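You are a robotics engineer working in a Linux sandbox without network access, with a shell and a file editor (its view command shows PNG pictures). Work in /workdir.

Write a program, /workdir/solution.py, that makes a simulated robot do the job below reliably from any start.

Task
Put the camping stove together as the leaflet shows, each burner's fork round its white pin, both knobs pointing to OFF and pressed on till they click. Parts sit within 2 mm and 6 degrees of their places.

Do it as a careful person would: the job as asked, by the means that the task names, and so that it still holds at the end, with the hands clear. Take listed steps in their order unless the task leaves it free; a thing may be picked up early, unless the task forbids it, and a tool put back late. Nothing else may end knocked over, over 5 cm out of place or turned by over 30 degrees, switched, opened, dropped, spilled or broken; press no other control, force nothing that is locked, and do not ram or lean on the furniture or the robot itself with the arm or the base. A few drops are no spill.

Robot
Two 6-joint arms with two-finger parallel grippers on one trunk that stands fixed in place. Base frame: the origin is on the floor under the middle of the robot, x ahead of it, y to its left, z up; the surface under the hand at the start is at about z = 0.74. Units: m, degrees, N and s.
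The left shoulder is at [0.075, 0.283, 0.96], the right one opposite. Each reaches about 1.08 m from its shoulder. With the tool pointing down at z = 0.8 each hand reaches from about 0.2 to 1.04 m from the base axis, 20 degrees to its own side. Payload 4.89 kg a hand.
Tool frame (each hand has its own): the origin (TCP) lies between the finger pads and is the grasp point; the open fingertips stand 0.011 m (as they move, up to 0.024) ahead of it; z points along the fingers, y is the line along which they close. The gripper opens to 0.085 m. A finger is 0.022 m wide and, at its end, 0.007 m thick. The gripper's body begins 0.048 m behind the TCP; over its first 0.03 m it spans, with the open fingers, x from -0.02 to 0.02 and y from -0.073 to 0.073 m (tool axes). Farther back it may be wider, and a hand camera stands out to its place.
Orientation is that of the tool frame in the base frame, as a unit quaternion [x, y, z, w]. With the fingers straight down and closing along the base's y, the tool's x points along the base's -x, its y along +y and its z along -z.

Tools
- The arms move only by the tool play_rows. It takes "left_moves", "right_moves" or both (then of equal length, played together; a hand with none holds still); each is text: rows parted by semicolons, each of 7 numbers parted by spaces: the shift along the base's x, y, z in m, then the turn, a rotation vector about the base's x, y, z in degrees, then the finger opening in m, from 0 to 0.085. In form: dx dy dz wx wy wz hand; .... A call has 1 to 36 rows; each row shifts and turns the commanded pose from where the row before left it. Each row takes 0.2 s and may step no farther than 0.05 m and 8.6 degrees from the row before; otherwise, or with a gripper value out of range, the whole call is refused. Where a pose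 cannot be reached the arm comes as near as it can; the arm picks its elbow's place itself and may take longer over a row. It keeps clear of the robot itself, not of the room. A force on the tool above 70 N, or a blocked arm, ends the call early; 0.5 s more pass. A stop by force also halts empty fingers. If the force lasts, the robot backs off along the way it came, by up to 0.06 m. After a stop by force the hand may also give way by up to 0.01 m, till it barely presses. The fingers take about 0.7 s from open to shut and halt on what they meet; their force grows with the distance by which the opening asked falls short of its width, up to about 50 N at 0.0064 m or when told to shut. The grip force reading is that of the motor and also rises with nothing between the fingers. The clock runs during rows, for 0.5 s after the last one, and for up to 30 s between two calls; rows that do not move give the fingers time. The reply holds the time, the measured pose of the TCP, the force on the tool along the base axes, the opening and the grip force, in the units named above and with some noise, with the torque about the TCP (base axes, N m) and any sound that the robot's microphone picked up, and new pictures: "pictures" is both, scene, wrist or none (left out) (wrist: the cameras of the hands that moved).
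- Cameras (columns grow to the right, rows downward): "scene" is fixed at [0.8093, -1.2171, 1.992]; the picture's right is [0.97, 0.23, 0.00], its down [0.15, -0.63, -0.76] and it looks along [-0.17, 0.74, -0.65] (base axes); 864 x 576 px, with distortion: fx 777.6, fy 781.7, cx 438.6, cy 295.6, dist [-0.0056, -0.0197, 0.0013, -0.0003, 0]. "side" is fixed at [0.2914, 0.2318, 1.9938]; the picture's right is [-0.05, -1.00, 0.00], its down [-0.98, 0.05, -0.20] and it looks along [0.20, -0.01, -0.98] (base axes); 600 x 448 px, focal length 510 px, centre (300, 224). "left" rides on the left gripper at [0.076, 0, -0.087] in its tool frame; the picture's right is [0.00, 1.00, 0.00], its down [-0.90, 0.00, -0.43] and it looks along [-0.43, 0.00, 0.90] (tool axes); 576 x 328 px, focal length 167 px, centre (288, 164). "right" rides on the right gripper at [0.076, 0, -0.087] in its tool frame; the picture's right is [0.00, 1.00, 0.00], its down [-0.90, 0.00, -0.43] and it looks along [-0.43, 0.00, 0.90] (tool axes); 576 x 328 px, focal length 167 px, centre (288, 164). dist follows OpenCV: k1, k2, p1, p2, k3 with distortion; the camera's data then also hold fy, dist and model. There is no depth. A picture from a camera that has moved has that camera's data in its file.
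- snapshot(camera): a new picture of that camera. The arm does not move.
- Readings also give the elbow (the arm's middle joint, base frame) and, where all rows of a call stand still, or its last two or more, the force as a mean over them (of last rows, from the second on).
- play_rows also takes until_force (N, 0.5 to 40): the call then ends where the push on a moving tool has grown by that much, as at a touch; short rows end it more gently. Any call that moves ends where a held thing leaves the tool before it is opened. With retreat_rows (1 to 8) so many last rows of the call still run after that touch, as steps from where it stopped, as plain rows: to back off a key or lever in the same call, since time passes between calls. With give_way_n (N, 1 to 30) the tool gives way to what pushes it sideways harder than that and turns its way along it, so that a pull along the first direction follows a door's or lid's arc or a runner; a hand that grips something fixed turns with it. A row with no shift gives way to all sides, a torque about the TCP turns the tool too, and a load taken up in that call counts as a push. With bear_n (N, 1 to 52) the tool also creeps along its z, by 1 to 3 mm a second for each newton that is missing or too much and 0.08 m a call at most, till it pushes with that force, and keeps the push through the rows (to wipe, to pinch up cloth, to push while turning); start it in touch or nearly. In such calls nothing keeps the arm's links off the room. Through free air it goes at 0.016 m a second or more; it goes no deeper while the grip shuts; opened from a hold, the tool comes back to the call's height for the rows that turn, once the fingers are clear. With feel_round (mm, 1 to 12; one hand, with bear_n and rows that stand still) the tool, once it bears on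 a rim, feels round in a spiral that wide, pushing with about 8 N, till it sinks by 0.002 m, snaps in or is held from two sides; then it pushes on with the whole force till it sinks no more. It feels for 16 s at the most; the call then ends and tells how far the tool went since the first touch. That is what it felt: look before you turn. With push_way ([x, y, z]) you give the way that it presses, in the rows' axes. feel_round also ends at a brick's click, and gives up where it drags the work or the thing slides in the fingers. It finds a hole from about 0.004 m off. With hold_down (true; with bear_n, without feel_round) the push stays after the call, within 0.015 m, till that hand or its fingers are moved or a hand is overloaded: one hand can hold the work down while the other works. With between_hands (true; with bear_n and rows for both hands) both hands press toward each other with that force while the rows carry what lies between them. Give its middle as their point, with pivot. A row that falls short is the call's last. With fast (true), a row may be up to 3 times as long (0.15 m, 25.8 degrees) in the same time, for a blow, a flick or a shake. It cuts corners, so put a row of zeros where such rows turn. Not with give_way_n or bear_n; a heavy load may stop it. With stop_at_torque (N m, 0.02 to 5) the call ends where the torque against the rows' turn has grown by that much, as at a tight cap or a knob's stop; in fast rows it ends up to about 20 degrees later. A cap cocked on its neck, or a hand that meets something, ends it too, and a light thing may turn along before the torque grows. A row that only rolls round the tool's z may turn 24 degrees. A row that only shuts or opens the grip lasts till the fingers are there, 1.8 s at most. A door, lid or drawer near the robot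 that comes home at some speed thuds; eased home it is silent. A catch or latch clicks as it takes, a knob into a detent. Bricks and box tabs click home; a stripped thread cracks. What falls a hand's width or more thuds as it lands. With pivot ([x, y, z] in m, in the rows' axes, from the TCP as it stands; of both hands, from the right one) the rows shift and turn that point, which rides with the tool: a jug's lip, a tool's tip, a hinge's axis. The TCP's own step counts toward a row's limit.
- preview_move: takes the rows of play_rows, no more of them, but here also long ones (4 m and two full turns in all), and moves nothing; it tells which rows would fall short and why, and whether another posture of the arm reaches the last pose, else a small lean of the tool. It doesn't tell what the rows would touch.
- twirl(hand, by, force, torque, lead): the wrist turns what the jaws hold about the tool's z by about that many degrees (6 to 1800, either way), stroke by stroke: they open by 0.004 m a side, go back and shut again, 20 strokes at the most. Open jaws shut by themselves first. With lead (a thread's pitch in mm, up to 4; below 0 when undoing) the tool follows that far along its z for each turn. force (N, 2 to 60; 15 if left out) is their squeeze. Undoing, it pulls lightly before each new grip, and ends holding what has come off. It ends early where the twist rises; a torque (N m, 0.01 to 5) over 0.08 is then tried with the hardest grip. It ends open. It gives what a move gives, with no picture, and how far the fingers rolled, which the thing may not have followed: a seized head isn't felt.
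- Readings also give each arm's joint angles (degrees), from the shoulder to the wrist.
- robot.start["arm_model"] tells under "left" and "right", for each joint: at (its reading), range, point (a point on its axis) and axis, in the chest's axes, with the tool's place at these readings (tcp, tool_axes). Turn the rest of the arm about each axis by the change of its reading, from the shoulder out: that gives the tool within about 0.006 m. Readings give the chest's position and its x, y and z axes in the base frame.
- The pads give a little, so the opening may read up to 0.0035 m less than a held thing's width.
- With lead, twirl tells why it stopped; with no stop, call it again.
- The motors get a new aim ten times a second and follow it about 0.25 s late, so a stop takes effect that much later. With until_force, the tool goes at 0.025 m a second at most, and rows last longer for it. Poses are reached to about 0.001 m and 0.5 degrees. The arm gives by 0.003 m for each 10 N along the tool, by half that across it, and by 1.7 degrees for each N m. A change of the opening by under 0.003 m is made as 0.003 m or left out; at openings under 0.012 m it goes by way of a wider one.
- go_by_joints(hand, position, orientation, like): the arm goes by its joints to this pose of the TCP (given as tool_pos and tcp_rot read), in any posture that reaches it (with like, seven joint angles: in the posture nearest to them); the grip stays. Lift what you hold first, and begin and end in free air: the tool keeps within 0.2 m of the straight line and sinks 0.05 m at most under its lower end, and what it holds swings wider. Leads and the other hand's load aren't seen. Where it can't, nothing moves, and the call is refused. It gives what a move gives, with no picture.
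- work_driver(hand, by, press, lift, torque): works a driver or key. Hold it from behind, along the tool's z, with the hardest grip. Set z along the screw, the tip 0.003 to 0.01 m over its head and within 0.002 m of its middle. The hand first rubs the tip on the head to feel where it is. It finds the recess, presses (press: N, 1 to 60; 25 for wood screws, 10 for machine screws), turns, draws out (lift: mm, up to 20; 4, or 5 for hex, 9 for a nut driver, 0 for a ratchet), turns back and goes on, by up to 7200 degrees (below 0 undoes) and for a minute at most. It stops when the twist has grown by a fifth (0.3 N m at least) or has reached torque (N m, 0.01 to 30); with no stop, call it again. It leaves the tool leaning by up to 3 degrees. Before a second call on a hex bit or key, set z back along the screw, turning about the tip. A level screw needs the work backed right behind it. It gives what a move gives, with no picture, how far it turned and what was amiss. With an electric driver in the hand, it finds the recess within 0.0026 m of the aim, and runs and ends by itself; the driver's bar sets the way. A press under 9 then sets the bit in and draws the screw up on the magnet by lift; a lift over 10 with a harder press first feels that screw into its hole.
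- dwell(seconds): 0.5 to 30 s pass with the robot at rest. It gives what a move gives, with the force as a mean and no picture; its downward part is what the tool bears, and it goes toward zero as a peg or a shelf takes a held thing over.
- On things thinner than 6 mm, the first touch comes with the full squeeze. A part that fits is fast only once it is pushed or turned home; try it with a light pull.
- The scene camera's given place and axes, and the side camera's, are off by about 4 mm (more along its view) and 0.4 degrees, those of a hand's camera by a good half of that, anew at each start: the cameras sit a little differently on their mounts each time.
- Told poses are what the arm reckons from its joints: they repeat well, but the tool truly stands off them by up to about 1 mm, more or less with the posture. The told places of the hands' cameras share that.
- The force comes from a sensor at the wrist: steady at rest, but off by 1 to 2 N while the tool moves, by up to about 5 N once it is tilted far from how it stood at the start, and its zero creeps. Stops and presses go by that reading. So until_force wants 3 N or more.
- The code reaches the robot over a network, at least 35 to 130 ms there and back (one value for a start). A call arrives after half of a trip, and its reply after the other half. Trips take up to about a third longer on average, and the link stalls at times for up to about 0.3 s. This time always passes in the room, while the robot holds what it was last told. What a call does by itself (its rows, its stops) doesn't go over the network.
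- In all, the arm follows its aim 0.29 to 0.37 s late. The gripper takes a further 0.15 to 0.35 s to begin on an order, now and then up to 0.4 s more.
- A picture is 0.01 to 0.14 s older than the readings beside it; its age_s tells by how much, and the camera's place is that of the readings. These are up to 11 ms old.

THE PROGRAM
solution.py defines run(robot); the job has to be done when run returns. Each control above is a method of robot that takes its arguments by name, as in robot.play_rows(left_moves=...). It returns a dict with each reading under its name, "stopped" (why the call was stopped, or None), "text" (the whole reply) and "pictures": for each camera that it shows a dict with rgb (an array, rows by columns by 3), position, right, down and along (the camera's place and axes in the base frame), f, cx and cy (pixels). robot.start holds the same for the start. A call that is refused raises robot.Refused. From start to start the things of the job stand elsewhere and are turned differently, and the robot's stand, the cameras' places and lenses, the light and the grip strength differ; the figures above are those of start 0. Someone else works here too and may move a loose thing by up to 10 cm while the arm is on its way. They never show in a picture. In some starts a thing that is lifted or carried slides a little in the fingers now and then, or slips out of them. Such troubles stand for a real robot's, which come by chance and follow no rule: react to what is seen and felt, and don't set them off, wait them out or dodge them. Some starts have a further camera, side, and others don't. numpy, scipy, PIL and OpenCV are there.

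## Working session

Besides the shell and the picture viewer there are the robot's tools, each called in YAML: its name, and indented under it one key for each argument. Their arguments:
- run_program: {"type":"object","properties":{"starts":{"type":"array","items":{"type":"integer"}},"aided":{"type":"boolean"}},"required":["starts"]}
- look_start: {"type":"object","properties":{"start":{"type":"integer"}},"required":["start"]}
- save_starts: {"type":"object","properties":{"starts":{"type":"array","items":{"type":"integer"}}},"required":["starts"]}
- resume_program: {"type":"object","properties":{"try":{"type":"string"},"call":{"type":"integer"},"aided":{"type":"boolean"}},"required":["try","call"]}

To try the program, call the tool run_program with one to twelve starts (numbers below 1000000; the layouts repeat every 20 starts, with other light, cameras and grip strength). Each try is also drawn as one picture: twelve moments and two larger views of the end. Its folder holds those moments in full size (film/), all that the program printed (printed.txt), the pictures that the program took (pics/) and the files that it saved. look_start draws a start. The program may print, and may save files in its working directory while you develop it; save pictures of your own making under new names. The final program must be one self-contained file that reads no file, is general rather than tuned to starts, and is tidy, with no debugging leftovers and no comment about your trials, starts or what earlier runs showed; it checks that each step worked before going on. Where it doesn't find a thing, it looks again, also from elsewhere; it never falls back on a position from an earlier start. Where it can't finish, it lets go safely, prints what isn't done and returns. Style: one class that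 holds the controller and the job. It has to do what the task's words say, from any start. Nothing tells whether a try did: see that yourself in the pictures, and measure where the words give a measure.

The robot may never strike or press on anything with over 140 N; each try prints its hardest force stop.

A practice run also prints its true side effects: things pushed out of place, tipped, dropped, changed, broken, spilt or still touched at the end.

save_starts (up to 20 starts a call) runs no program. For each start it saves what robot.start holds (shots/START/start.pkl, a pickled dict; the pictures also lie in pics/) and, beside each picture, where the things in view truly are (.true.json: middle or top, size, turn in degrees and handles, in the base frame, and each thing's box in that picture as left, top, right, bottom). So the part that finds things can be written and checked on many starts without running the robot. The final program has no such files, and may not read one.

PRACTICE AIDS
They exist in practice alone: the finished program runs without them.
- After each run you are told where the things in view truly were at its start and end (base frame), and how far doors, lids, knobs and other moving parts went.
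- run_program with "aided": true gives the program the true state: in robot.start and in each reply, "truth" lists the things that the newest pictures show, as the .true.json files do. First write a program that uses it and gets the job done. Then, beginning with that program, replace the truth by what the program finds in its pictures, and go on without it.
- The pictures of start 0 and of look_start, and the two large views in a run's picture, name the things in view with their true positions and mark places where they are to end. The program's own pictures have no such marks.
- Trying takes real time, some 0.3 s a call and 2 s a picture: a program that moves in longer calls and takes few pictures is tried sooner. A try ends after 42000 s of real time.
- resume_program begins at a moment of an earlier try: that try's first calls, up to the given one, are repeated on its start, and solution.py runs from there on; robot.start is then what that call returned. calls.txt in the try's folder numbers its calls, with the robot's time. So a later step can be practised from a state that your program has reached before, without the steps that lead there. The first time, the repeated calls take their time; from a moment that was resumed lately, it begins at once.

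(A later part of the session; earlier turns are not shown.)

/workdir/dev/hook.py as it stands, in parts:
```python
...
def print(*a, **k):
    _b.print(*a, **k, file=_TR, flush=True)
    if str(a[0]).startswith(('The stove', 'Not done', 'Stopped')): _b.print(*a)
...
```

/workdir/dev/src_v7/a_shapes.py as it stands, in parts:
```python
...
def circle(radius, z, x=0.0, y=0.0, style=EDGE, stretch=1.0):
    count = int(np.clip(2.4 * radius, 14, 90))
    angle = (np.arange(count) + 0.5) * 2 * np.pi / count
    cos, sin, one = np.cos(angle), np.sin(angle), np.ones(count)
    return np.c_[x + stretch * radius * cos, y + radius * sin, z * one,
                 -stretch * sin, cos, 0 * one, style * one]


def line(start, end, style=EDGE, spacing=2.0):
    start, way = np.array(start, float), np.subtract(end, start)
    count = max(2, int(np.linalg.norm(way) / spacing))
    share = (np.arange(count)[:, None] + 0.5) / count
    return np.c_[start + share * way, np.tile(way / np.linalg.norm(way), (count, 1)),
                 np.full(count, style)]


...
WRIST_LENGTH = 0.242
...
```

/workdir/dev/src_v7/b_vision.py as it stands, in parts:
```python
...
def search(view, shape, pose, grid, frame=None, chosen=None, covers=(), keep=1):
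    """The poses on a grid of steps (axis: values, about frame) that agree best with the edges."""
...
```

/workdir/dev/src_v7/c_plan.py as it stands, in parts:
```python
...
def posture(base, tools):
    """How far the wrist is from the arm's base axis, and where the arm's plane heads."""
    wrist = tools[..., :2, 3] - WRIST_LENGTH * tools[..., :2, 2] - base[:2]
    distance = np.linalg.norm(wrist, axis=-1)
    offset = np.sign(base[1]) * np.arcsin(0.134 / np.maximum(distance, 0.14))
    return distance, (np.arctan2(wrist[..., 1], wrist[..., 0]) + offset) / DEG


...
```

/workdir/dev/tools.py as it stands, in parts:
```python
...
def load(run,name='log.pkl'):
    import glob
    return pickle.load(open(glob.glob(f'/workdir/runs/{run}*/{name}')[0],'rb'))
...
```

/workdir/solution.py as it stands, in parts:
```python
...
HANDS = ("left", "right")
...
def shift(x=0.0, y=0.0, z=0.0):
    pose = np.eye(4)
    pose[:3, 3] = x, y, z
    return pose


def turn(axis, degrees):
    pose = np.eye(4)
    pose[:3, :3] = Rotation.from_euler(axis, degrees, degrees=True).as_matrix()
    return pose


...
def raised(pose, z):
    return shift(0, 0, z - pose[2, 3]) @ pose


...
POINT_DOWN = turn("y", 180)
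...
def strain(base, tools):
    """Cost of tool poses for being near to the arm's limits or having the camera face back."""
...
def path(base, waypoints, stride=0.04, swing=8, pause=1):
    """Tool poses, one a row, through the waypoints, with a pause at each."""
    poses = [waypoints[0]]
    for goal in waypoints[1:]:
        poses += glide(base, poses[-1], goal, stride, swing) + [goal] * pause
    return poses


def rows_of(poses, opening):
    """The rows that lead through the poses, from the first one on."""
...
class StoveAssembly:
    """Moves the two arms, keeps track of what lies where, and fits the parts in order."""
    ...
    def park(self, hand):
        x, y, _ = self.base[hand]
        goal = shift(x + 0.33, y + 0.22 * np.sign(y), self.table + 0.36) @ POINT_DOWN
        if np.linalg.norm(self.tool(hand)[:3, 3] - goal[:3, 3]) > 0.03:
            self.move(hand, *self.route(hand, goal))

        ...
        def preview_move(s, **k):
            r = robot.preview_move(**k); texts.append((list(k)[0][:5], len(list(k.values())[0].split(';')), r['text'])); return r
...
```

```bash
cd /workdir; cat src/b_vision.py
```

```text
# ---------------------------------------------------------------- seeing

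STANDING = spread(3, 3, 0.3, 0.1, 0.1, 5)
FALLEN = spread(4, 4, 4, 10, 10, 5)


def make_view(picture, tool, opening, mount, fix):
    """A hand camera's picture, ready for measuring.

    mount is the camera's told place in the tool frame; fix corrects its pose there.
    """
    told = shift(*carry(tool, mount))
    told[:3, :3] = Rotation.from_matrix(
        np.c_[picture["right"], picture["down"], picture["along"]]).as_matrix()
    rgb = cv2.GaussianBlur(picture["rgb"].astype(np.float32) + 1, (0, 0), 0.6)
    grey = rgb.mean(2)
    low, high = np.percentile(grey, (50, 90))
    image = rgb / np.median(rgb[(grey >= low) & (grey <= high)], axis=0)
    view = SimpleNamespace(
        image=image, field=edge_field(image), tints=tints(image), told=told, camera=told @ fix,
        tool=tool, focal=picture["f"], centre=np.array([picture["cx"], picture["cy"]]) - 0.5,
        clear=np.pad(np.ones(np.subtract(grey.shape, 2)), 1))
    return masked(view, carry(tool, hand_solids(opening)[[0, *range(3, 11)]]))


def masked(view, solids):
    """The view without what the convex solids hide; clear is the distance to that in pixels."""
    free = (view.clear > 0).astype(np.uint8)
    for corners in solids:
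        pixels = np.round(project(view, corners)).astype(np.int32)
        cv2.fillConvexPoly(free, cv2.convexHull(pixels), 0)
    return SimpleNamespace(**{**vars(view), "clear": cv2.distanceTransform(free, cv2.DIST_L2, 3)})


def anchored(view, frame):
    """The view with its camera's pose counted in another frame."""
    return SimpleNamespace(**{**vars(view), "camera": inverse(frame) @ view.camera})


def tints(image):
    """How well each pixel shows each of the parts' colours, from 0 to 1."""
    red = np.clip(np.log(image[..., 0] / image[..., 1]) / 0.15 - 1.5, 0, 1)
    brass = np.clip(np.log(image[..., 1] / image[..., 2]) / 0.15 - 1.2, 0, 1) * (1 - red)
    black = np.clip((0.58 - image.mean(2)) / 0.16, 0, 1) * (1 - red - brass)
    return {"red": red, "brass": brass, "black": black, "steel": 1 - red - brass - 0.6 * black}


def edge_field(image, floor=0.014):
    """Edge strength from 0 to 1, with the doubled angle of the edge's normal."""
    dx = cv2.Sobel(image, cv2.CV_32F, 1, 0, scale=1 / 8)
    dy = cv2.Sobel(image, cv2.CV_32F, 0, 1, scale=1 / 8)
    xx, yy, xy = ((a * b).mean(2) for a, b in ((dx, dx), (dy, dy), (dx, dy)))
    power = xx + yy + floor ** 2
    return np.dstack([(xx - yy) / power, 2 * xy / power])


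def project(view, points):
    local = (points - view.camera[:3, 3]) @ view.camera[:3, :3]
    return view.centre + view.focal * local[..., :2] / np.maximum(local[..., 2:], 0.005)


def sample(image, pixels):
    flat = np.clip(pixels, -9, 9999).reshape(-1, 2).astype(np.float32)
    rows = np.resize(flat, (len(flat) // 1024 + 1, 1024, 2)) if len(flat) else flat[None]
    if not len(flat):
        return np.zeros(pixels.shape[:-1] + image.shape[2:])
    values = cv2.remap(image, rows, None, cv2.INTER_LINEAR)
    return values.reshape(-1, *image.shape[2:])[:len(flat)].reshape(
        pixels.shape[:-1] + image.shape[2:])


def outline(view, pose, points, tangents):
    """Pixels of edge samples and the edges' normals in the picture."""
    pixels = project(view, carry(pose, points))
    along = project(view, carry(pose, points + 0.1 * MM * tangents)) - pixels
    along /= np.linalg.norm(along, axis=-1, keepdims=True) + 1e-12
    return pixels, along[..., ::-1] * (1, -1)


def in_sight(view, points, bodies, margin=1.5):
    """Which points are in the picture, not behind the fingers and not behind the bodies."""
    seen = sample(view.clear, project(view, points)) > margin
    lengths = np.r_[np.arange(1.2, 12, 0.6), np.arange(12, 90, 1.5)] * MM
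    for shape, pose in bodies:
        start = carry(inverse(pose), points)
        ray = carry(inverse(pose), view.camera[:3, 3]) - start
        ray /= np.linalg.norm(ray, axis=1, keepdims=True)
        near = np.flatnonzero(seen & (np.linalg.norm(np.cross(start, ray), axis=1) < 0.1))
        rays = start[near, None] + lengths[:, None] * ray[near, None]
        seen[near] = ~inside(shape, rays).any(1)
    return seen


def edges_in_sight(view, shape, pose, covers=()):
    """Which edge samples show in the picture; of a black part only its outline does."""
    seen = in_sight(view, carry(pose, shape.points), [(shape, pose), *covers])
    if shape.colour == "black":
        ray = shape.points - carry(inverse(pose), view.camera[:3, 3])
        ray /= np.linalg.norm(ray, axis=1, keepdims=True)
        beyond = shape.points[:, None] + np.arange(1.5, 9)[:, None] * MM * ray[:, None]
        seen &= ~inside(shape, beyond).any(1)
    return seen


def agreement(field, pixels, normals):
    doubled = np.stack([normals[..., 0] ** 2 - normals[..., 1] ** 2,
                        2 * normals[..., 0] * normals[..., 1]], -1)
    return (sample(field, pixels) * doubled).sum(-1)


def evenly(chosen, most):
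    index = np.flatnonzero(chosen)
    return index[np.linspace(0, len(index) - 1, min(len(index), most)).astype(int)]


def search(view, shape, pose, grid, frame=None, chosen=None, covers=(), keep=1):
    """The poses on a grid of steps (axis: values, about frame) that agree best with the edges."""
    frame = pose if frame is None else frame
    if chosen is None:
        chosen = edges_in_sight(view, shape, pose, covers)
    index = evenly(chosen, 320)
    if not len(index):
        return [pose]
    steps = np.array(list(itertools.product(*(grid.get(axis, [0.0]) for axis in range(6)))))
    poses = frame @ nudge(steps) @ inverse(frame) @ pose
    field = view.field * (view.clear[..., None] > 1.5)
    scores = np.concatenate([
        agreement(field, *outline(view, poses[i:i + 500], shape.points[index],
                                  shape.tangents[index])).mean(1)
        for i in range(0, len(poses), 500)])
    cells = np.array(np.unravel_index(np.arange(len(steps)),
                                      [len(grid.get(axis, [0])) for axis in range(6)])).T
    best = []
    for _ in range(keep):
        top = scores.argmax()
        best.append(poses[top])
        scores[abs(cells - cells[top]).max(1) <= 1] = -1
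    return best


def find_edges(view, pixels, normals, stroke, reach):
    """Offset along each normal to the edge or stroke that is there, and its strength."""
    offsets = np.arange(-reach - 1.75, reach + 1.76, 0.25)
    profile = sample(view.image, pixels[:, None] + offsets[:, None] * normals[:, None])
    grey = profile.mean(2)
    contrast = np.where(stroke[:, None], (grey[:, 12:] + grey[:, :-12]) / 2 - grey[:, 6:-6],
                        np.sqrt(((profile[:, 9:-3] - profile[:, 3:-9]) ** 2).mean(2)))
    before, here, after = contrast[:, :-2], contrast[:, 1:-1], contrast[:, 2:]
    offsets = offsets[7:-7]
    merit = here * ((here >= before) & (here > after)) * np.exp(-0.7 * (offsets / reach) ** 2)
    pick = np.arange(len(pixels)), merit.argmax(1)
    bend = np.minimum(before[pick] - 2 * here[pick] + after[pick], -1e-9)
    fraction = np.clip(0.5 * (before[pick] - after[pick]) / bend, -0.5, 0.5)
    strength = np.where(merit[pick] > 0, here[pick], 0)
    return offsets[pick[1]] + 0.25 * fraction, strength ** 2 / (strength ** 2 + 0.035 ** 2)


def misfit(view, shape, seen, poses, reach):
    """Offsets to the picture's edges, their strengths, and how the further poses change them."""
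    pixels, normals = outline(view, poses[0], shape.points[seen], shape.tangents[seen])
    offsets, strength = find_edges(view, pixels, normals, shape.stroke[seen], reach)
    changes = ((project(view, carry(poses[1:], shape.points[seen])) - pixels) * normals).sum(2).T
    support = np.maximum(agreement(view.field, pixels, normals), 0)
    return offsets, strength, changes, np.where(shape.stroke[seen], strength, support)


def fit(views, shape, pose, doubt, frame=None, covers=(), chosen=True, reaches=(3, 2, 1.5, 1.5)):
    """Draws a pose onto the pictures' edges; doubt is the spread of the given pose, about frame.

    Returns the pose, the share of its edges that are in sight, the share of these that were
    found (match), and the weight matrix of the measurement.
    """
    frame = pose if frame is None else frame
    hold = inverse(frame) @ pose
    step = np.zeros(6)
    for round_, reach in enumerate(reaches):
        if round_ % 2 == 0:
            seen = np.array([chosen & edges_in_sight(view, shape, pose, covers) for view in views])
            if seen.sum() < 12:
                return SimpleNamespace(pose=pose, match=0.0, share=0.0, weight=np.zeros((6, 6)))
        poses = frame @ nudge(step + 1e-5 * np.eye(7, 6, -1)) @ hold
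        offsets, strength, changes, support = map(np.concatenate, zip(*(
            misfit(view, shape, mask, poses, reach) for view, mask in zip(views, seen)
            if mask.any())))
        slope, change = changes / 1e-5, np.zeros(6)
        for scale in (reach / 2, reach / 3, reach / 4, reach / 4):
            weights = strength / (1 + ((offsets - slope @ change) / scale) ** 2) / 0.8 ** 2
            weight = slope.T @ (weights[:, None] * slope)
            change = np.linalg.solve(weight + np.diag(doubt ** -2.0),
                                     slope.T @ (weights * offsets) - step / doubt ** 2)
        step = step + change
        pose = frame @ nudge(step) @ hold
    match = np.mean(support * np.exp(-0.5 * ((offsets - slope @ change) / 0.7) ** 2))
    return SimpleNamespace(pose=pose, match=match, share=seen.mean(), weight=weight)


def from_above(view, z, centre, span, cell=2 * MM):
    """The picture laid out on the level plane at z."""
    xs, ys = (np.arange(middle - span, middle + span, cell) for middle in centre[:2])
    pixels = project(view, np.dstack([*np.meshgrid(xs, ys), np.full((len(ys), len(xs)), z)]))
    field = edge_field(sample(view.image, pixels)) * (sample(view.clear, pixels) > 2)[..., None]
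    return SimpleNamespace(xs=xs, ys=ys, z=z, cell=cell, pixels=pixels,
                           field=cv2.GaussianBlur(field.astype(np.float32), (0, 0), 0.7))


def correlate(layer, points, values, cell):
    """For each cell of the layer, the mean of value times layer at the points round that cell."""
    cells = np.round(points[:, :2] / cell).astype(int)
    half = abs(cells).max()
    kernel = np.zeros((2 * half + 1, 2 * half + 1), np.float32)
    np.add.at(kernel, (cells[:, 1] + half, cells[:, 0] + half), values / len(points))
    return cv2.filter2D(layer.astype(np.float32), -1, kernel, borderType=cv2.BORDER_CONSTANT)


def sweep(plane, shape, foot_z, yaws=(0,), bonus=0, count=3):
    """Upright poses, best first, whose edges near the plane show best in it."""
    flat = (abs(shape.points[:, 2] + foot_z - plane.z) < 4.5 * MM) & ~shape.stroke & ~shape.key
    found = []
    for yaw in yaws:
        pose = turn("z", yaw)
        angle = 2 * np.arctan2(*carry(pose, shape.tangents[flat])[:, 1::-1].T)
        score = bonus - sum(
            correlate(plane.field[..., channel], carry(pose, shape.points[flat]), wave, plane.cell)
            for channel, wave in enumerate((np.cos(angle), np.sin(angle))))
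        for _ in range(count):
            row, column = np.unravel_index(score.argmax(), score.shape)
            found.append((score[row, column],
                          shift(plane.xs[column], plane.ys[row], foot_z) @ pose))
            cv2.circle(score, (int(column), int(row)), int(0.015 / plane.cell), -1.0, -1)
    return [pose for _, pose in sorted(found, key=lambda entry: -entry[0])[:count]]


def stem_shows(views, shape, pose):
    """Whether the upper face of a burner top shows the stem, as a disc in a darker ring."""
    rings = np.array([[circle(shape.radius / MM - STEM_INSET, z)[:, :3] * (scale, scale, 1) * MM
                       for z in 10 + np.sign(pose[2, 2]) * np.array([4, 7, 10])]
                      for scale in (0.88, 1.12)])
    inner, outer = np.dstack([sample(view.image, project(view, carry(pose, rings))).mean(-1)
                              for view in views])
    return np.median(inner - 1.1 * outer, axis=-1).max() > 0


def sighting(views, shape, seen, covers=()):
    """A fit, scored from 0 to 1 by its edges, its colour and the side that it shows."""
    skin = carry(seen.pose, shape.skin)
    tint = np.concatenate([
        sample(view.tints[shape.colour], project(view, skin[in_sight(view, skin, covers)]))
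        for view in views])
    factors = [1.5 * tint.sum() / max(len(tint), 1), seen.share / 0.25]
    if shape.kind == "burner top" and abs(seen.pose[2, 2]) > 0.8:
        factors.append(1 if stem_shows(views, shape, seen.pose) == (seen.pose[2, 2] < 0) else 0.25)
    return SimpleNamespace(shape=shape, pose=seen.pose,
                           score=seen.match * np.minimum(factors, 1).prod())


def pointing(view, knob):
    """The knob's pose, turned half round if its white pointer shows at the other end."""
    ends = carry(knob, [[(side * x * MM, 0, 27 * MM) for x in (4, 6, 8)] for side in (1, -1)])
    pointer, tail = sample(view.image, project(view, ends))[..., 1].mean(1)
    return knob if pointer > tail else knob @ turn("z", 180)


def measure(views, shape, pose, doubt, covers=()):
    """The sighting of a part near the given pose, whatever its turn about its own axis."""
    starts = [pose]
    if shape.period:
        turns = np.arange(0, shape.period, 1.2 * MM / shape.radius / DEG) * DEG
        pose = fit(views, shape, pose, doubt * (1, 1, 1, 1, 1, 0.02), chosen=~shape.key,
                   covers=covers, reaches=(2, 1.5)).pose
        starts = [pose, *search(views[0], shape, pose, {5: turns}, chosen=shape.key, keep=3)]
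    if shape is KNOB:
        starts = [pointing(views[0], pose) for pose in starts]
    best = max((fit(views, shape, pose, doubt, covers=covers) for pose in starts),
               key=lambda seen: seen.match)
    return sighting(views, shape, best, covers)


def measure_upright(view, shape, pose, table):
    """The sighting of a part that stands on the light table near the given pose."""
    steps = np.arange(-12, 13, 1.5) * MM
    pose = raised(upright(pose), table)
    pose = search(view, shape, pose, {0: steps, 1: steps},
                  chosen=~shape.key & edges_in_sight(view, shape, pose))[0]
    seen = measure([view], shape, pose, STANDING)
    around = carry(seen.pose, circle(shape.radius / MM + 8, 0)[:, :3] * MM)
    dark = sample(view.tints["black"], project(view, around[in_sight(view, around, [])]))
    seen.score *= min(1.5 * (1 - dark.sum() / max(len(dark), 1)), 1)
    return seen


def hints(view, shapes, foot_z, centre, span, count=6):
    """Shapes and upright poses within span of a centre where such a part may be."""
    plane = from_above(view, foot_z + 14 * MM, centre, span)
    layers = {colour: sample(tint, plane.pixels) for colour, tint in view.tints.items()}
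    return [(shape, pose) for shape in shapes for pose in sweep(
        plane, shape, foot_z, count=count,
        bonus=0.5 * correlate(layers[shape.colour], shape.skin, 1, plane.cell))]


def attitudes(shape):
    """Ways in which a fallen part may lie, evenly spread, as poses about its middle."""
    count = int(4 * np.pi / min(8 * MM / shape.radius, 0.3) ** 2)
    tilts = np.arccos(np.linspace(1, -1, count)) / DEG
    return [turn("z", 137.5 * index) @ turn("y", tilt) @ shift(0, 0, -shape.height / 2)
            for index, tilt in enumerate(tilts) if tilt <= shape.most_tilt]


def knob_sightings(views, places):
    """Knobs in any attitude among the places, scored by how well they cover the red there."""
    redness = np.mean([sample(view.tints["red"], project(view, places)) for view in views], 0)
    centre = np.average(places, 0, redness ** 6 + 1e-9)
    grid = np.dstack(np.meshgrid(*[np.arange(-40, 40)] * 2))
    frames = [(project(view, centre),
               0.8 * MM * view.focal / np.linalg.norm(view.camera[:3, 3] - centre))
              for view in views]
    reds, clear = np.swapaxes([
        [sample(layer, middle + cell * grid) for layer in (view.tints["red"], view.clear)]
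        for view, (middle, cell) in zip(views, frames)], 0, 1)

    def sighted(pose):
        drawn = np.zeros(reds.shape, np.float32)
        for (view, (middle, cell), image), solid in itertools.product(
                zip(views, frames, drawn), KNOB_SOLIDS):
            cells = (project(view, carry(pose, solid)) - middle) / cell + 40
            cv2.fillConvexPoly(image, cv2.convexHull(np.round(16 * cells).astype(np.int32)), 1,
                               shift=4)
        overlap = np.minimum(drawn, reds)[clear > 0].sum() / max(
            np.maximum(drawn, reds)[clear > 0].sum(), 500)
        return SimpleNamespace(shape=KNOB, pose=pose, score=overlap ** 4)

    found = [sighted(shift(*centre) @ pose @ turn("z", 50 * index))
             for index, pose in enumerate(attitudes(KNOB) * 2)]
    found = sorted(found, key=lambda seen: -seen.score)[:12]
    random = np.random.default_rng(0)
    for size in np.geomspace(1, 0.08, 160):
        steps = nudge(size * random.normal(size=(12, 6)) * spread(2, 2, 2, 8, 8, 30))
        found = [max(seen, sighted(seen.pose @ shift(0, 0, 0.01) @ step @ shift(0, 0, -0.01)),
                     key=lambda seen: seen.score) for seen, step in zip(found, steps)]
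    return found


def rummage(views, shape, spot, covers=()):
    """Sightings of a part that lies in any attitude near a spot on its ground."""
    steps = np.arange(-21, 22, 3) * MM
    offsets = np.array(list(itertools.product(steps, steps, steps)))
    centre = shift(*spot) @ shift(0, 0, shape.height / 2 + 18 * MM)
    if shape is KNOB:
        return knob_sightings(views, spot + (0, 0, 0.02) + offsets)
    fields = [cv2.GaussianBlur(view.field * (view.clear[..., None] > 1.5), (0, 0), 0.8)
              for view in views]
    guesses = []
    for pose in centre @ attitudes(shape):
        score = np.zeros(len(offsets))
        for view, field in zip(views, fields):
            index = evenly(~shape.key & edges_in_sight(view, shape, pose), 40)
            if len(index):
                normals = outline(view, pose, shape.points[index], shape.tangents[index])[1]
                edges, skin = (project(view, carry(pose, points) + offsets[:, None])
                               for points in (shape.points[index], shape.skin[::4]))
                score += (agreement(field, edges, normals).mean(1)
                          + 0.3 * sample(view.tints[shape.colour], skin).mean(1))
        score[carry(pose, shape.hull)[:, 2].min() + offsets[:, 2] < spot[2] - 4 * MM] = 0
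        guesses.append((score.max(), shift(*offsets[score.argmax()]) @ pose))
    poses = [pose for _, pose in sorted(guesses, key=lambda guess: -guess[0])[:10]]
    return [measure(views, shape, pose, FALLEN, covers) for pose in (shift(*spot), *poses)]


def convincing(seen):
    """Whether a sighting scores well enough; any dark patch looks a little like a burner top."""
    return seen.score > (0.5 if seen.shape.kind == "burner top" else 0.35)


def distinct(sightings):
    """The sightings, best first, without those that overlap a better one."""
    best = []
    for seen in sorted(sightings, key=lambda seen: -seen.score):
        if all(apart(seen.pose, other.pose) > 0.8 * (seen.shape.radius + other.shape.radius)
               for other in best):
            best.append(seen)
    return best


def in_hand(view, shape, held):
    """A held part's pose in the tool frame, and whether it has moved between the pads.

    The plainest way to have moved is tried first; a freer one has to fit clearly better.
    """
    pose, pads = view.tool @ held, view.tool @ shift(0, 0, 0.015)
    firm, steps = spread(0.6, 0.7, 0.3, 0.15, 0.3, 0.3), np.arange(-8, 9) * MM
    ways = [(pads, {2: steps}, firm * (1, 1, 3, 1, 1, 1), 0.05),
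            (pads, {0: steps[::2], 2: steps[::2], 4: np.arange(-18, 19, 3) * DEG},
             spread(2, 0.4, 1.5, 3 if shape.kind == "drip ring" else 0.5, 3, 1.5), 0.1)]
    if shape.kind == "burner base":
        ways.insert(0, (pose, {5: np.arange(-12, 13) * DEG}, firm * (0.5, 0.5, 1, 1, 0.5, 5), 0.02))
    best = still = fit([view], shape, pose, firm, pads)
    for frame, grid, doubt, margin in ways:
        starts = [best.pose, *search(view, shape, best.pose, grid, frame, keep=2)]
        moved = max((fit([view], shape, start, doubt, frame) for start in starts),
                    key=lambda seen: seen.match)
        best = moved if moved.match > best.match + margin else best
    return inverse(view.tool) @ best.pose, best is not still


def hand_eye(sightings, stove):
    """The camera's correction and the stove's pose that best explain fits from several views."""
    noise = np.diag(spread(0.3, 0.3, 0.3, 0.08, 0.08, 0.08) ** 2)
    roots = [np.linalg.cholesky(inverse(inverse(seen.weight + np.eye(6)) + noise)).T
             for _, seen in sightings]

    def errors(guess):
        fix, pose = nudge(guess[:6]), stove @ nudge(guess[6:])
        return np.concatenate([guess[:6] / spread(4, 4, 4, 0.4, 0.4, 0.4)] + [
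            root @ step_of(inverse(seen.pose) @ view.camera @ inverse(view.told @ fix) @ pose)
            for root, (view, seen) in zip(roots, sightings)])

    best = least_squares(errors, np.zeros(12), loss="soft_l1", x_scale=MM).x
    return nudge(best[:6]), stove @ nudge(best[6:])
```

```bash
cd /workdir; cat src/c_plan.py; cat dev/hook.py; cat dev/inject2.py; cat dev/build.sh
```

```text
# ---------------------------------------------------------------- grasps and room

def grasps(shape):
    """Ways to hold a part from above.

    tool is the tool's pose in the part's frame, rest the part's pose when it is let go.
    """
    radius = shape.radius / MM
    # Each hold: the fingertips' frame, the width between the pads, the opening to come with.
    if shape.kind == "drip ring":
        holds = [(shift(0, side * (radius - 0.8) * MM, 15 * MM) @ turn("x", -21 * side)
                  @ shift(0, 0, -depth * MM), 3.5, 14, cost)
                 for side in (-1, 1) for depth, cost in ((9.5, 0), (6.5, 8))]
    elif shape.kind == "burner base":
        holds = [(shift(0, 0, 7 * MM) @ turn("z", 180 + angle), 2 * radius, 2 * radius + 12,
                  abs(angle) / 150) for angle in (0, -20, 20, -40, 40, -140, 140, -160, 160, 180)]
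    elif shape.kind == "pan support":
        holds = [(shift(47 * MM, 0, 38 * MM) @ turn("z", angle), 4.7, 18, angle / 90)
                 for angle in (0, 180)]
    elif shape.kind == "gas knob":
        holds = [(shift(0, 0, 16.5 * MM) @ turn("z", angle), 8.8, 22, 0) for angle in (0, 180)]
    else:
        holds = [(shift(0, 0, 3 * MM), 2 * radius, 2 * radius + 12, 0)]
    return [SimpleNamespace(
        tool=tips @ shift(0, 0, 9 * MM * abs(np.sin(lean * DEG))) @ turn("y", lean) @ POINT_DOWN
        @ shift(0, 0, -tip_length(width * MM)),
        rest=np.eye(4), width=width * MM, opening=opening * MM, cost=cost + abs(lean) / 12)
        for tips, width, opening, cost in holds for lean in (0, -10, 10, -20, 20)]


def waist_grasps(shape):
    """Ways to hold a small part across its waist from any side, so as to stand it up.

    Where the hand cannot lean far enough, the part is let go at a tilt from which it tips upright.
    As a last resort, a part that lies upside down is only moved to where there is more room.
    """
    if shape.radius > 0.035:
        return []
    radius, z = shape.waist
    holds = [(turn("z", angle), 2 * radius) for angle in range(0, shape.period or 1, 15)
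             if shape is KNOB or abs(wrap(angle, 180)) <= 45]
    if shape.kind == "burner base":
        holds += [(shift(6 * MM) @ turn("z", angle), 2 * radius + 12) for angle in (90, -90)]
    found = []
    for (frame, width), lean, (aside, depth) in itertools.product(
            holds, (*range(-120, 121, 15), 180),
            ((0, 7), (0, 3), (-5, 4), (5, 4), (-9, 3), (9, 3))):
        frame = shift(0, 0, z * MM) @ frame
        tool = frame @ turn("y", lean) @ POINT_DOWN @ shift(
            aside * MM, 0, depth * MM - tip_length(width * MM))
        tilt = 180 if lean == 180 else 0.76 * max(abs(lean) - 30, 0)
        rest = frame @ turn("y", -np.sign(lean) * tilt) @ inverse(frame)
        lowest = carry(rest, np.vstack([shape.hull, carry(tool, hand_points(width * MM))
                                        - (0, 0, 2 * MM)]))[:, 2].min()
        found.append(SimpleNamespace(
            tool=tool, rest=shift(0, 0, -lowest) @ rest, width=width * MM,
            opening=min(width + 16, 85) * MM,
            cost=2 + (tilt / 30) ** 2 + (aside / 5) ** 2 + (7 - depth) / 4))
    return found


def way_out(tool):
    """The steepest direction in which open fingers can leave what lies between them."""
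    way = np.array([0, 0, 1]) - tool[2, 1] * tool[:3, 1]
    return way / np.linalg.norm(way)


def alike(shape, pose):
    """The poses in which a part lies just as it does in this one."""
    return np.array([pose @ turn("z", angle) for angle in range(0, 360, shape.period or 15)])


@functools.cache
def hand_points(opening):
    """Points on the edges of the hand's pieces, in the tool frame."""
    share = np.linspace(0, 1, 4)[:, None]
    edges = [(a, a ^ bit) for a in range(8) for bit in (1, 2, 4) if a < a ^ bit]
    points = [piece[a] + share * (piece[b] - piece[a])
              for piece in hand_solids(opening) for a, b in edges]
    return np.unique(np.round(np.vstack(points), 4), axis=0)


def arm_points(base, tools, points):
    """The points as each tool pose carries them, and with them the underside of the wrist."""
    heading = posture(base, tools)[1] * DEG
    across = np.stack([-np.sin(heading), np.cos(heading), 0 * heading], -1)
    link = np.cross(tools[..., :3, 2], across)
    outer = tools[..., :3, 3] - WRIST_LENGTH * tools[..., :3, 2]
    middle = outer - 0.1 * link / np.linalg.norm(link, axis=-1, keepdims=True)
    inner = middle + 0.127 * np.sign(base[1]) * across
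    underside = np.vstack([circle(42, -42)[::6, :3], (0, 0, -60)]) * MM
    return np.concatenate([carry(tools, points)] + [
        joint[..., None, :] + underside for joint in (outer, middle, inner)], -2)


MARGINS = np.array([2, 6, 10, 16]) * MM
MAP_CORNER, MAP_CELL, MAP_SIZE = np.array([0.0, -0.9]), 2 * MM, (700, 900)


def relief(stove, bodies):
    """Maps of the highest thing near each spot, one for each of the margins."""
    heights = np.zeros(MAP_SIZE, np.float32)
    body = np.round((carry(stove, STOVE_BODY)[:, :2] - MAP_CORNER) / MAP_CELL).astype(np.int32)
    cv2.fillConvexPoly(heights, cv2.convexHull(body[:, ::-1]), float(stove[2, 3]))
    for shape, pose in [(STOVE, stove), *bodies]:
        points = carry(pose, shape.hull)
        np.maximum.at(heights, map_cells(points), points[:, 2])
    return [cv2.dilate(heights, cv2.getStructuringElement(
        cv2.MORPH_ELLIPSE, (2 * round(margin / MAP_CELL) + 1,) * 2)) for margin in MARGINS]


def map_cells(points):
    cells = np.round((points[..., :2] - MAP_CORNER) / MAP_CELL).astype(int)
    return tuple(np.moveaxis(np.clip(cells, 0, np.subtract(MAP_SIZE, 1)), -1, 0))


def trespass(stove, points):
    """How far each set of points reaches into the space where the leaflet may lean."""
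    x, y, z = np.moveaxis(carry(inverse(stove), points), -1, 0)
    depth = np.minimum(x - 0.105 - 0.7 * (z + PLATE_HEIGHT), np.minimum(0.36 - abs(y), 0.22 - z))
    return np.maximum(depth.max(-1), 0)


def crowding(maps, stove, points):
    """Cost of each set of points for coming near to things, to the table or to the leaflet."""
    cells = map_cells(points)
    cost = sum(weight * (points[..., 2] < heights[cells] + margin / 3).any(-1)
               for weight, heights, margin in zip((30, 4, 1.5, 0.5), maps, MARGINS))
    cost += 30 * (points[..., 2].min(-1) < stove[2, 3] - PLATE_HEIGHT - 0.5 * MM)
    return cost + trespass(stove, points) / 0.01


def posture(base, tools):
    """How far the wrist is from the arm's base axis, and where the arm's plane heads."""
    wrist = tools[..., :2, 3] - WRIST_LENGTH * tools[..., :2, 2] - base[:2]
    distance = np.linalg.norm(wrist, axis=-1)
    offset = np.sign(base[1]) * np.arcsin(0.134 / np.maximum(distance, 0.14))
    return distance, (np.arctan2(wrist[..., 1], wrist[..., 0]) + offset) / DEG


def wrist_roll(base, tools):
    """The tool's turn about the vertical, counted on within the range of the last joint."""
    heading = posture(base, tools)[1]
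    return heading + wrap(yaw_of(tools @ POINT_DOWN) - heading)


def strain(base, tools):
    """Cost of tool poses for being near to the arm's limits or having the camera face back."""
    distance, heading = posture(base, tools)
    yaw = wrist_roll(base, tools)
    other_shoulder = posture(base * (1, -0.82, 1) + (0.11, 0, 0), tools)[0]
    return (np.maximum(0.34 - distance, 0) ** 2 / 0.03 ** 2
            + np.maximum(0.3 - other_shoulder, 0) ** 2 / 0.03 ** 2
            + np.maximum(distance - 0.83, 0) ** 2 / 0.03 ** 2 + (distance - 0.55) ** 2 / 0.5 ** 2
            + np.maximum(abs(yaw - heading) - 150, 0) ** 2 / 10 ** 2 + (yaw / 110) ** 2
            + np.maximum(tilt_of(tools @ POINT_DOWN) - 30, 0) ** 3 / 18 ** 3)


def glide(base, start, goal, stride, swing):
    """Tool poses from start to goal, one a row, that keep the wrist off the arm's base."""
    yaws = wrist_roll(base, np.array([start, goal]))
    leans = [turn("z", -yaw)[:3, :3] @ pose[:3, :3] for yaw, pose in zip(yaws, (start, goal))]
    tip = Rotation.from_matrix(leans[1] @ leans[0].T).as_rotvec()
    way = goal[:3, 3] - start[:3, 3]
    degrees = abs(yaws[1] - yaws[0]) + np.linalg.norm(tip) / DEG
    count = int(max(np.linalg.norm(way) / stride, degrees / swing)) + 1
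    nearest = np.minimum(posture(base, np.array([start, goal]))[0], 0.34)
    poses = []
    for share in np.arange(1, count + 1) / count:
        pose = turn("z", yaws[0] + share * (yaws[1] - yaws[0])) @ nudge([0, 0, 0, *share * tip])
        pose[:3, :3] = pose[:3, :3] @ leans[0]
        pose[:3, 3] = start[:3, 3] + share * way
        outward = pose[:2, 3] - WRIST_LENGTH * pose[:2, 2] - base[:2]
        lack = nearest[0] + share * (nearest[1] - nearest[0]) - np.linalg.norm(outward)
        pose[:2, 3] += max(lack, 0) * outward / np.linalg.norm(outward)
        poses.append(pose)
    return poses


def path(base, waypoints, stride=0.04, swing=8, pause=1):
    """Tool poses, one a row, through the waypoints, with a pause at each."""
    poses = [waypoints[0]]
    for goal in waypoints[1:]:
        poses += glide(base, poses[-1], goal, stride, swing) + [goal] * pause
    return poses


def rows_of(poses, opening):
    """The rows that lead through the poses, from the first one on."""
    rows = []
    for before, after in zip(poses, poses[1:]):
        swing = Rotation.from_matrix(after[:3, :3] @ before[:3, :3].T).as_rotvec(degrees=True)
        rows.append(" ".join(f"{value:.6f}" for value in (
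            *(after[:3, 3] - before[:3, 3]), *swing, opening)))
    return rows


def within_reach(base, tool):
    """The tool pose, shifted along the arm if the wrist would be too near or too far."""
    wrist = tool[:2, 3] - WRIST_LENGTH * tool[:2, 2] - base[:2]
    distance = np.linalg.norm(wrist)
    return shift(*wrist * (np.clip(distance, 0.35, 0.85) / distance - 1)) @ tool


def free_table(stove, point):
    """Whether a part could lie there: neither under the stove nor where the leaflet stands."""
    x, y, _ = carry(inverse(stove), point)
    return -0.4 < x < 0.34 and abs(y) < 0.7 and (x < -0.135 or abs(y) > 0.205)


def over_plate(stove, points):
    x, y, _ = np.moveaxis(carry(inverse(stove), points), -1, 0)
    return (abs(x + 0.021) < 0.104) & (abs(y) < 0.195)


def ground(stove, points):
    """The height of what is under each point: the stove's plate or the table."""
    return stove[2, 3] - PLATE_HEIGHT * ~over_plate(stove, points)


def credence(seen, stove, bodies, heights):
    """How well a sighting agrees with lying on something and in nothing, from 0 to 1."""
    hull = carry(seen.pose, seen.shape.hull)
    floor = ground(stove, hull)
    gap = max((floor - hull[:, 2]).max(),
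              (hull[:, 2] - np.maximum(heights[map_cells(hull)], floor)).min())
    radius, z = seen.shape.waist
    core = carry(seen.pose, circle(radius - 2.5, z)[:, :3] * MM)
    clash = np.any([inside(shape, carry(inverse(pose), core)) for shape, pose in bodies], 0).mean()
    return (np.exp(-(max(gap - 2 * MM, 0) / (5 * MM)) ** 2) * (1 - clash) ** 2
            * (1 - tilt_of(seen.pose) / 1500))


# ================================================================ development hook
import pickle as _pickle, functools as _ft, time as _time
np.set_printoptions(precision=1, suppress=True, linewidth=200)
_LOG = []
import builtins as _b
_TR = open('trace.txt', 'w')
def print(*a, **k):
    _b.print(*a, **k, file=_TR, flush=True)
    if str(a[0]).startswith(('The stove', 'Not done', 'Stopped')): _b.print(*a)
_NAME = {id(s): n for n, s, _ in STEPS}
_NAME[id(SUPPORT)] = 'pan support'; _NAME[id(KNOB)] = 'gas knob'
def _p(T): return '(%.1f %.1f %.1f y%.1f t%.1f)' % (*T[:3, 3] * 1000, yaw_of(T), tilt_of(T))
def _d(T): d = step_of(T); return str(np.r_[d[:3] / MM, d[3:] / DEG])
class _Robot:
    def __init__(s, r): s.r = r; s.start = r.start; s.Refused = r.Refused; s.n = 0; s.last = r.start; s.pics = 0
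    def __getattr__(s, name):
        f = getattr(s.r, name)
        def call(**kw):
            r = f(**kw); s.n += 1
            if name == 'preview_move':
                if 'short' in r['text']: print('   #%d preview' % s.n, r['text'][:200])
                return r
            s.last = r
            if r.get('pictures'): s.pics += 1
            if r.get('heard'): print('   #%d heard' % s.n, r['heard'])
            if r['stopped'] and 'as much as was asked' not in r['stopped']: print('   #%d STOP' % s.n, r['stopped'])
            if 'bear_n' in kw: print('   #%d' % s.n, [l for l in r['text'].split('\n') if not l.startswith(('left_', 'right_', 'chest', 'time', 'truth'))][:4], [(r[h + '_tool_pos'], r[h + '_contact_force']) for h in HANDS if h + '_moves' in kw])
            return r
        return call
def _truth(job, name, near):
    T = [t for t in job.robot.last.get('truth') or [] if t['name'] == name]
    if not T: return ''
    t = min(T, key=lambda t: np.linalg.norm(np.subtract(t['centre'], near[:3, 3])))
    return ' TRUE %s y%s t%s z%s' % (t['centre'], t['yaw'], t['tilt'], t['foot_top_z'][0])
_CTX = []
def _wrap(owner, name, after=None, before=None):
    f = getattr(owner, name) if owner else globals()[name]
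    @_ft.wraps(f)
    def g(*a, **k):
        if before: before(*a, **k)
        _CTX.append(name)
        try: r = f(*a, **k)
        finally: _CTX.pop()
        if after: after(r, *a, **k)
        return r
    if owner: setattr(owner, name, g)
    else: globals()[name] = g
_JOB = [None]
_mv = make_view
def make_view(picture, tool, opening, mount, fix):
    v = _mv(picture, tool, opening, mount, fix); j = _JOB[0]
    if j:
        v.index = len(_LOG)
        _LOG.append(dict(picture={**picture, 'rgb': None}, png=cv2.imencode('.png', picture['rgb'])[1], tool=tool, opening=opening, fix=fix, mount=mount, stove=j.stove, table=j.table,
                         seated={k: p for k, (s, p) in j.seated.items()}, ctx=list(_CTX), part=getattr(j, '_part', None), call=j.robot.n, truth=j.robot.last.get('truth'), notes={}))
    return v
_S = StoveAssembly
def _n(j): return '#%d v%d' % (j.robot.n, len(_LOG) - 1)
def _begin(j, name, *a, **k): j._part = name; print('==', name, _n(j), 't=%.0f' % j.reading['time'])
_wrap(_S, 'install', before=_begin)
def _moved(r, j, hand, *goals, **k):
    if r and goals and 'until_force' not in k and np.linalg.norm(j.tool(hand)[:3, 3] - goals[-1][:3, 3]) > 0.003:
        print('   SHORT', _n(j), hand, _p(j.tool(hand) @ POINT_DOWN), _p(goals[-1] @ POINT_DOWN), [l for l in j.reading['text'].split('\n') if 'short' in l])
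_wrap(_S, 'move', _moved)
_wrap(_S, 'close_in', lambda r, j, v, p: print('  stove', _n(j), _p(r.pose), 'm%.2f s%.2f' % (r.match, r.share)))
_wrap(_S, 'calibrate', lambda r, j, h: print(' calibrated', h, _d(j.fix[h]), j.offset[h] * 1000, _p(j.stove)))
_wrap(_S, 'follow_stove', lambda r, j, *a, **k: print('  follow', _n(j), _p(j.stove)))
def _scan(r, j, v, c, span):
    _LOG[v.index]['notes']['scan'] = (c, span)
    print('  scan', _n(j), '; '.join('%s %.2f (%.0f %.0f y%.0f)' % (_NAME[id(s.shape)].replace('burner ', '').replace('large ', 'L').replace('small ', 'S').replace(' ring', '').replace('pan ', '').replace('gas ', ''), s.score, *s.pose[:2, 3] * 1000, yaw_of(s.pose)) for s in j.loose if abs(s.pose[:2, 3] - c[:2]).max() < span))
_wrap(_S, 'scan', _scan)
_wrap(_S, 'plan', lambda r, j, seen, *a, **k: print('  plan', _n(j), r and '%s cost %.1f take %s put %s w%.0f rest %.0f' % (r.hand, r.cost, _p(r.take @ POINT_DOWN), _p(j.stove @ r.seat @ r.grasp.tool @ POINT_DOWN), r.grasp.width * 1000, tilt_of(r.seat))))
def _mu(r, v, shape, pose, **k):
    if _CTX and _CTX[-1] == 'grip':
        _LOG[v.index]['notes']['upright'] = r.pose
        print('  close', _n(_JOB[0]), _p(r.pose), 'score %.2f' % r.score, _truth(_JOB[0], _NAME[id(shape)], r.pose))
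_wrap(None, 'measure_upright', lambda r, *a, **k: _mu(r, *a[:3]))
def _ih(r, v, shape, held, *a, **k):
    r = SimpleNamespace(pose=r[0], slid=r[1], match=0)
    _LOG[v.index]['notes']['held'] = (held, r.pose); pads = shift(0, 0, 0.015)
    print('  held', _n(_JOB[0]), _d(inverse(pads) @ r.pose @ inverse(held) @ pads), 'SLID' * bool(r.slid), _p(v.tool @ r.pose), _truth(_JOB[0], _NAME[id(shape)], v.tool))
_wrap(None, 'in_hand', _ih)
_wrap(_S, 'grip', lambda r, j, seen, plan: print('  grip', _n(j), r is not None, 'gap %.1f' % (j.gap(plan.hand) * 1000)))
def _desc(r, j, hand, *goals, **k):
    if _CTX and _CTX[-1] == 'grip' and k.get('stride') == 0.006:
        d = inverse(goals[-1]) @ j.tool(hand)
        if np.linalg.norm(d[:3, 3]) > 0.0015 or not r: print('  descent', _n(j), r, (j.tool(hand)[:3, 3] - goals[-1][:3, 3]) * 1000, _d(d), j.reading[hand + '_contact_force'])
_wrap(_S, 'move', _desc)
_wrap(_S, 'lift', lambda r, j, plan, h: r or print('  LIFT failed', _n(j), 'gap %.1f' % (j.gap(plan.hand) * 1000)))
_wrap(_S, 'lower', lambda r, j, hand, z, *a, **k: print('  down', _n(j), r, '%.1f' % ((j.tool(hand)[2, 3] - z) * 1000), j.reading[hand + '_contact_force']))
_wrap(_S, 'place', lambda r, j, shape, plan, *a, **k: print('  place', _n(j), r, 'gap %.1f' % (j.gap(plan.hand) * 1000), _p(j.tool(plan.hand) @ POINT_DOWN)))
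_wrap(_S, 'let_go', lambda r, j, plan: None, before=lambda j, plan: abs(j.reading[plan.hand + '_contact_force'][2]) > 12 and print('  loaded let_go', j.reading[plan.hand + '_contact_force']))
def _ms(r, views, shape, pose, *a, **k):
    if _CTX and _CTX[-1] == 'sits':
        j = _JOB[0]; _LOG[views[-1].index]['notes']['seat'] = (_NAME[id(shape)], pose, r.pose)
        print('  sits?', _n(j), _NAME[id(shape)], len(views), _d(nudge([0,0,0,0,0,yaw_of(pose)*DEG]) @ inverse(pose) @ r.pose @ nudge([0,0,0,0,0,-yaw_of(pose)*DEG])), 'score %.2f' % r.score, _truth(j, _NAME[id(shape)], j.stove @ pose))
_wrap(None, 'measure', _ms)
_wrap(_S, 'sits', lambda r, j, name, *a: r or print('  NOT SITTING', name, _n(j)))
def _mo(r, j, views, shape, spot):
    _LOG[views[-1].index]['notes'].setdefault('make_out', []).append((_NAME[id(shape)], [v.index for v in views], spot, r.pose, r.score, [(_NAME[id(s.shape)], s.pose) for s in j.loose]))
    print('  make_out', _n(j), len(views), _NAME[id(shape)], _p(r.pose), 'score %.2f' % r.score, _truth(j, _NAME[id(shape)], r.pose) if len(views) > 1 else '')
_wrap(_S, 'make_out', _mo)
_wrap(_S, 'hunt', lambda r, j, shape, near: print('  FOUND', _n(j), _NAME[id(shape)], _p(r.pose), 'score %.2f' % r.score, 'stands' * j.stands(r).__int__(), 'rel', (inverse(j.stove) @ r.pose)[:3, 3] * 1000, _truth(j, _NAME[id(shape)], r.pose)), before=lambda j, shape, near: print('  HUNT', _n(j), _NAME[id(shape)], near * 1000))
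_wrap(_S, 'set_aside', before=lambda j, seen: print('  ASIDE', _n(j), _NAME[id(seen.shape)]))
_wrap(_S, 'review', before=lambda j: print(' review', _n(j)))
def run(robot):
    t0 = _time.time(); c0 = _time.process_time()
    job = _JOB[0] = StoveAssembly(_Robot(robot))
    try: job.run()
    finally:
        _pickle.dump(_LOG, open('log.pkl', 'wb'))
        print('calls', job.robot.n, 'pictures', job.robot.pics, 'time', job.reading['time'], 'real %.0f cpu %.0f' % (_time.time() - t0, _time.process_time() - c0))

# practice only: turns tops and bases upside down, to exercise the recovery
_waist = waist_grasps
def _flipping(shape):
    radius, z = shape.waist; found = []
    for lean in (-60, 60):
        frame = shift(0, 0, z * MM)
        tool = frame @ turn("y", lean) @ POINT_DOWN @ shift(0, 0, 3 * MM - tip_length(2 * radius * MM))
        rest = frame @ turn("y", -np.sign(lean) * 114) @ inverse(frame)
        lowest = carry(rest, np.vstack([shape.hull, carry(tool, hand_points(2 * radius * MM)) - (0, 0, 2 * MM)]))[:, 2].min()
        found.append(SimpleNamespace(tool=tool, rest=shift(0, 0, -lowest) @ rest, width=2 * radius * MM, opening=(2 * radius + 16) * MM, cost=0))
    return found
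def _assemble(job):
    global waist_grasps, grasps
    for index in (7, 6, 3):
        name, shape, _ = STEPS[index]; job._part = name; job.setbacks = 0
        print('== flip', name)
        seen = max((s for s in job.loose if s.shape is shape), key=lambda s: s.score)
        keep = grasps; waist_grasps = _flipping; grasps = lambda shape: []
        try: near = job.set_aside(seen)
        except RuntimeError as e: print('  cannot flip', e); continue
        finally: waist_grasps = _waist; grasps = keep
        try: job.recover(shape, near)
        except RuntimeError as e: print('Stopped', e)
StoveAssembly.assemble = _assemble
#!/bin/sh
cd /workdir
if [ "$1" = final ]; then cat src/*.py > solution.py; else cat src/*.py dev/hook.py $1 > solution.py; fi
python3 -c "import ast;ast.parse(open('solution.py').read())" && wc -l solution.py
```

```bash
cd /workdir; cat > dev/e_reach2.py <<'EOF'


def run(robot):
    import time, pickle
    j = StoveAssembly(robot)
    j.stove = shift(0.49, 0.1, 0.81)
    for hand in HANDS: j.park(hand)
    rng = np.random.default_rng(1)
    res = []
    t0 = time.time()
    while len(res) < 1500 and time.time() - t0 < 1500:
        hand = HANDS[len(res) % 2]
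        s = 1 if hand == 'left' else -1
        x = rng.uniform(0.24, 0.62); y = s * rng.uniform(-0.15, 0.56)
        lean = rng.choice([-60, -45, -30, 30, 45, 60, 0]); yaw = rng.uniform(-180, 180)
        tool = shift(x, y, 0.765) @ turn('z', yaw) @ turn('y', lean) @ POINT_DOWN
        c = strain(j.base[hand], tool[None])[0]
        if c > 24: continue
        poses = path(j.base[hand], [j.tool(hand), raised(tool, 0.93), raised(tool, 0.85), tool], 0.25, 50, pause=0)
        rows = rows_of(poses, 0.06)
        try: tx = robot.preview_move(**{hand + '_moves': ';'.join(rows)})['text']
        except robot.Refused as e: tx = 'refused ' + str(e)
        res.append((hand, tool, lean, yaw, c, len(rows), tx))
    pickle.dump(dict(res=res, base=j.base, model=robot.start['arm_model']), open('reach.pkl', 'wb'))
    print(len(res), time.time() - t0)
EOF
cat src/*.py dev/e_reach2.py > solution.py; cat runs/022_start92/calls.txt | head -5; ls runs/022_start92 | head
```

```text
1 5.7 s play_rows
2 11.2 s play_rows
3 11.5 s preview_move
4 11.6 s preview_move
5 11.8 s preview_move
calls.txt
film
film.png
printed.txt
reach.txt
solution.py
```

resume_program:
  try: "021_start92"
  call: 1

```text
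start 92: the program ran to its end; ended at 181 s after 1501 calls; force stops 0; side effects: none; picture: runs/023_start92/film.png
truly, at the start (base frame, m): large drip ring middle [0.325, -0.324, 0.747], turned -68.0 degrees; large burner base middle [0.33, 0.377, 0.751], turned 131.0 degrees; large flame ring middle [0.266, -0.072, 0.746], turned 112.0 degrees; large burner top middle [0.267, 0.166, 0.747], turned -49.0 degrees; pan support middle [0.629, 0.469, 0.766], turned 119.0 degrees; small drip ring middle [0.332, 0.565, 0.747], turned 143.0 degrees; small burner base middle [0.351, -0.152, 0.751], turned 163.0 degrees; small flame ring middle [0.303, 0.272, 0.746], turned 100.0 degrees; small burner top middle [0.247, 0.051, 0.747], turned 85.0 degrees; pan support middle [0.59, -0.288, 0.766], turned 13.0 degrees; gas knob middle [0.43, 0.371, 0.753], turned 174.0 degrees; gas knob middle [0.312, -0.43, 0.753], turned 92.0 degrees; camping stove middle [0.477, 0.1, 0.791], turned -90.0 degrees; leaflet middle [0.758, 0.12, 0.873], turned -93.0 degrees
truly, at the end (base frame, m): large drip ring middle [0.325, -0.324, 0.747], turned -68.0 degrees; large burner base middle [0.33, 0.377, 0.751], turned 131.0 degrees; large flame ring middle [0.266, -0.072, 0.746], turned 112.0 degrees; large burner top middle [0.267, 0.166, 0.747], turned -49.0 degrees; pan support middle [0.629, 0.469, 0.766], turned 119.0 degrees; small drip ring middle [0.332, 0.565, 0.747], turned 143.0 degrees; small burner base middle [0.351, -0.152, 0.751], turned 163.0 degrees; small flame ring middle [0.303, 0.272, 0.746], turned 100.0 degrees; small burner top middle [0.247, 0.051, 0.747], turned 85.0 degrees; pan support middle [0.59, -0.288, 0.766], turned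 13.0 degrees; gas knob middle [0.43, 0.371, 0.753], turned 174.0 degrees; gas knob middle [0.312, -0.43, 0.753], turned 92.0 degrees
1500 209.3125820159912
```

```bash
cd /workdir; cat > dev/t50.py <<'EOF'
import sys, pickle, re, collections
exec(''.join(open(f'src/{n}.py').read() for n in ('a_shapes','b_vision','c_plan','d_job')))
D = pickle.load(open('runs/023_start92/reach.pkl','rb'))
print(D['base'])
for k,v in D['model']['left'].items(): print(k, np.round(v,3).tolist() if not isinstance(v,str) else v)
kinds = collections.Counter()
rows=[]
for hand, tool, lean, yaw, c, n, tx in D['res']:
    m = re.search(r'fall short: row ([\d, ]+) \(row \d+: ([^;]*)', tx)
    k = 'ok' if not m else (m.group(2) + (' last' if str(n) in m.group(1).replace(' ','').split(',') else ' mid'))
    kinds[k]+=1
    s = 1 if hand=='left' else -1
    wrist = tool[:3,3]-WRIST_LENGTH*tool[:3,2]
    d,h = posture(D['base'][hand], tool)
    rows.append((k, wrist[0], s*wrist[1], wrist[2], d, s*h, lean, s*yaw, c, tool[0,3], s*tool[1,3]))
print(kinds)
import cv2
img = np.full((900,1500,3),255,np.uint8)
for i,L in enumerate((30,45,60)):
  for r in rows:
    if abs(r[6])!=L: continue
    col = (0,160,0) if r[0]=='ok' else (0,0,255) if 'last' in r[0] and 'body' in r[0] else (255,0,0) if 'last' in r[0] else (0,200,255)
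    cv2.circle(img,(int(i*500+r[1]*600),int(650-r[2]*900)),4,col,-1)
  for x in np.arange(0,0.8,0.1): cv2.line(img,(int(i*500+x*600),0),(int(i*500+x*600),900),(220,220,220))
for y in np.arange(-0.2,0.8,0.1): cv2.line(img,(0,int(650-y*900)),(1500,int(650-y*900)),(220,220,220) if abs(y)>1e-6 else (0,0,0))
cv2.imwrite('m.png',img)
pickle.dump(rows,open('/tmp/rows.pkl','wb'))
EOF
python3 dev/t50.py
```

```text
{'left': array([0.06, 0.42, 0.96]), 'right': array([ 0.06, -0.42,  0.96])}
at [25.26, 18.26, 0.0, 84.48, 102.72, 89.96, 25.29]
range [[-170.0, 170.0], [-95.0, 112.0], [0.0, 0.0], [2.0, 164.0], [-66.0, 273.0], [-170.0, 170.0], [-175.0, 175.0]]
point [[0.06, 0.42, 0.0], [0.001, 0.295, 0.0], [0.001, 0.295, 0.0], [0.178, 0.357, 0.404], [0.523, 0.194, 0.317], [0.469, 0.079, 0.317], [0.559, 0.036, 0.217]]
axis [[0.0, 0.0, -1.0], [0.427, 0.904, 0.0], [0.0, 0.0, 0.0], [0.427, 0.904, 0.0], [-0.427, -0.904, 0.0], [0.904, -0.427, -0.0], [0.001, 0.0, 1.0]]Traceback (most recent call last):
  File "/workdir/dev/t50.py", line 5, in <module>
    for k,v in D['model']['left'].items(): print(k, np.round(v,3).tolist() if not isinstance(v,str) else v)
                                                    ~~~~~~~~^^^^^
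    return _wrapfunc(a, 'round', decimals=decimals, out=out)
    return _wrapit(obj, method, *args, **kwds)
    result = getattr(arr, method)(*args, **kwds)
numpy._core._exceptions._UFuncOutputCastingError: Cannot cast ufunc 'multiply' output from dtype('float64') to dtype('bool') with casting rule 'same_kind'
```

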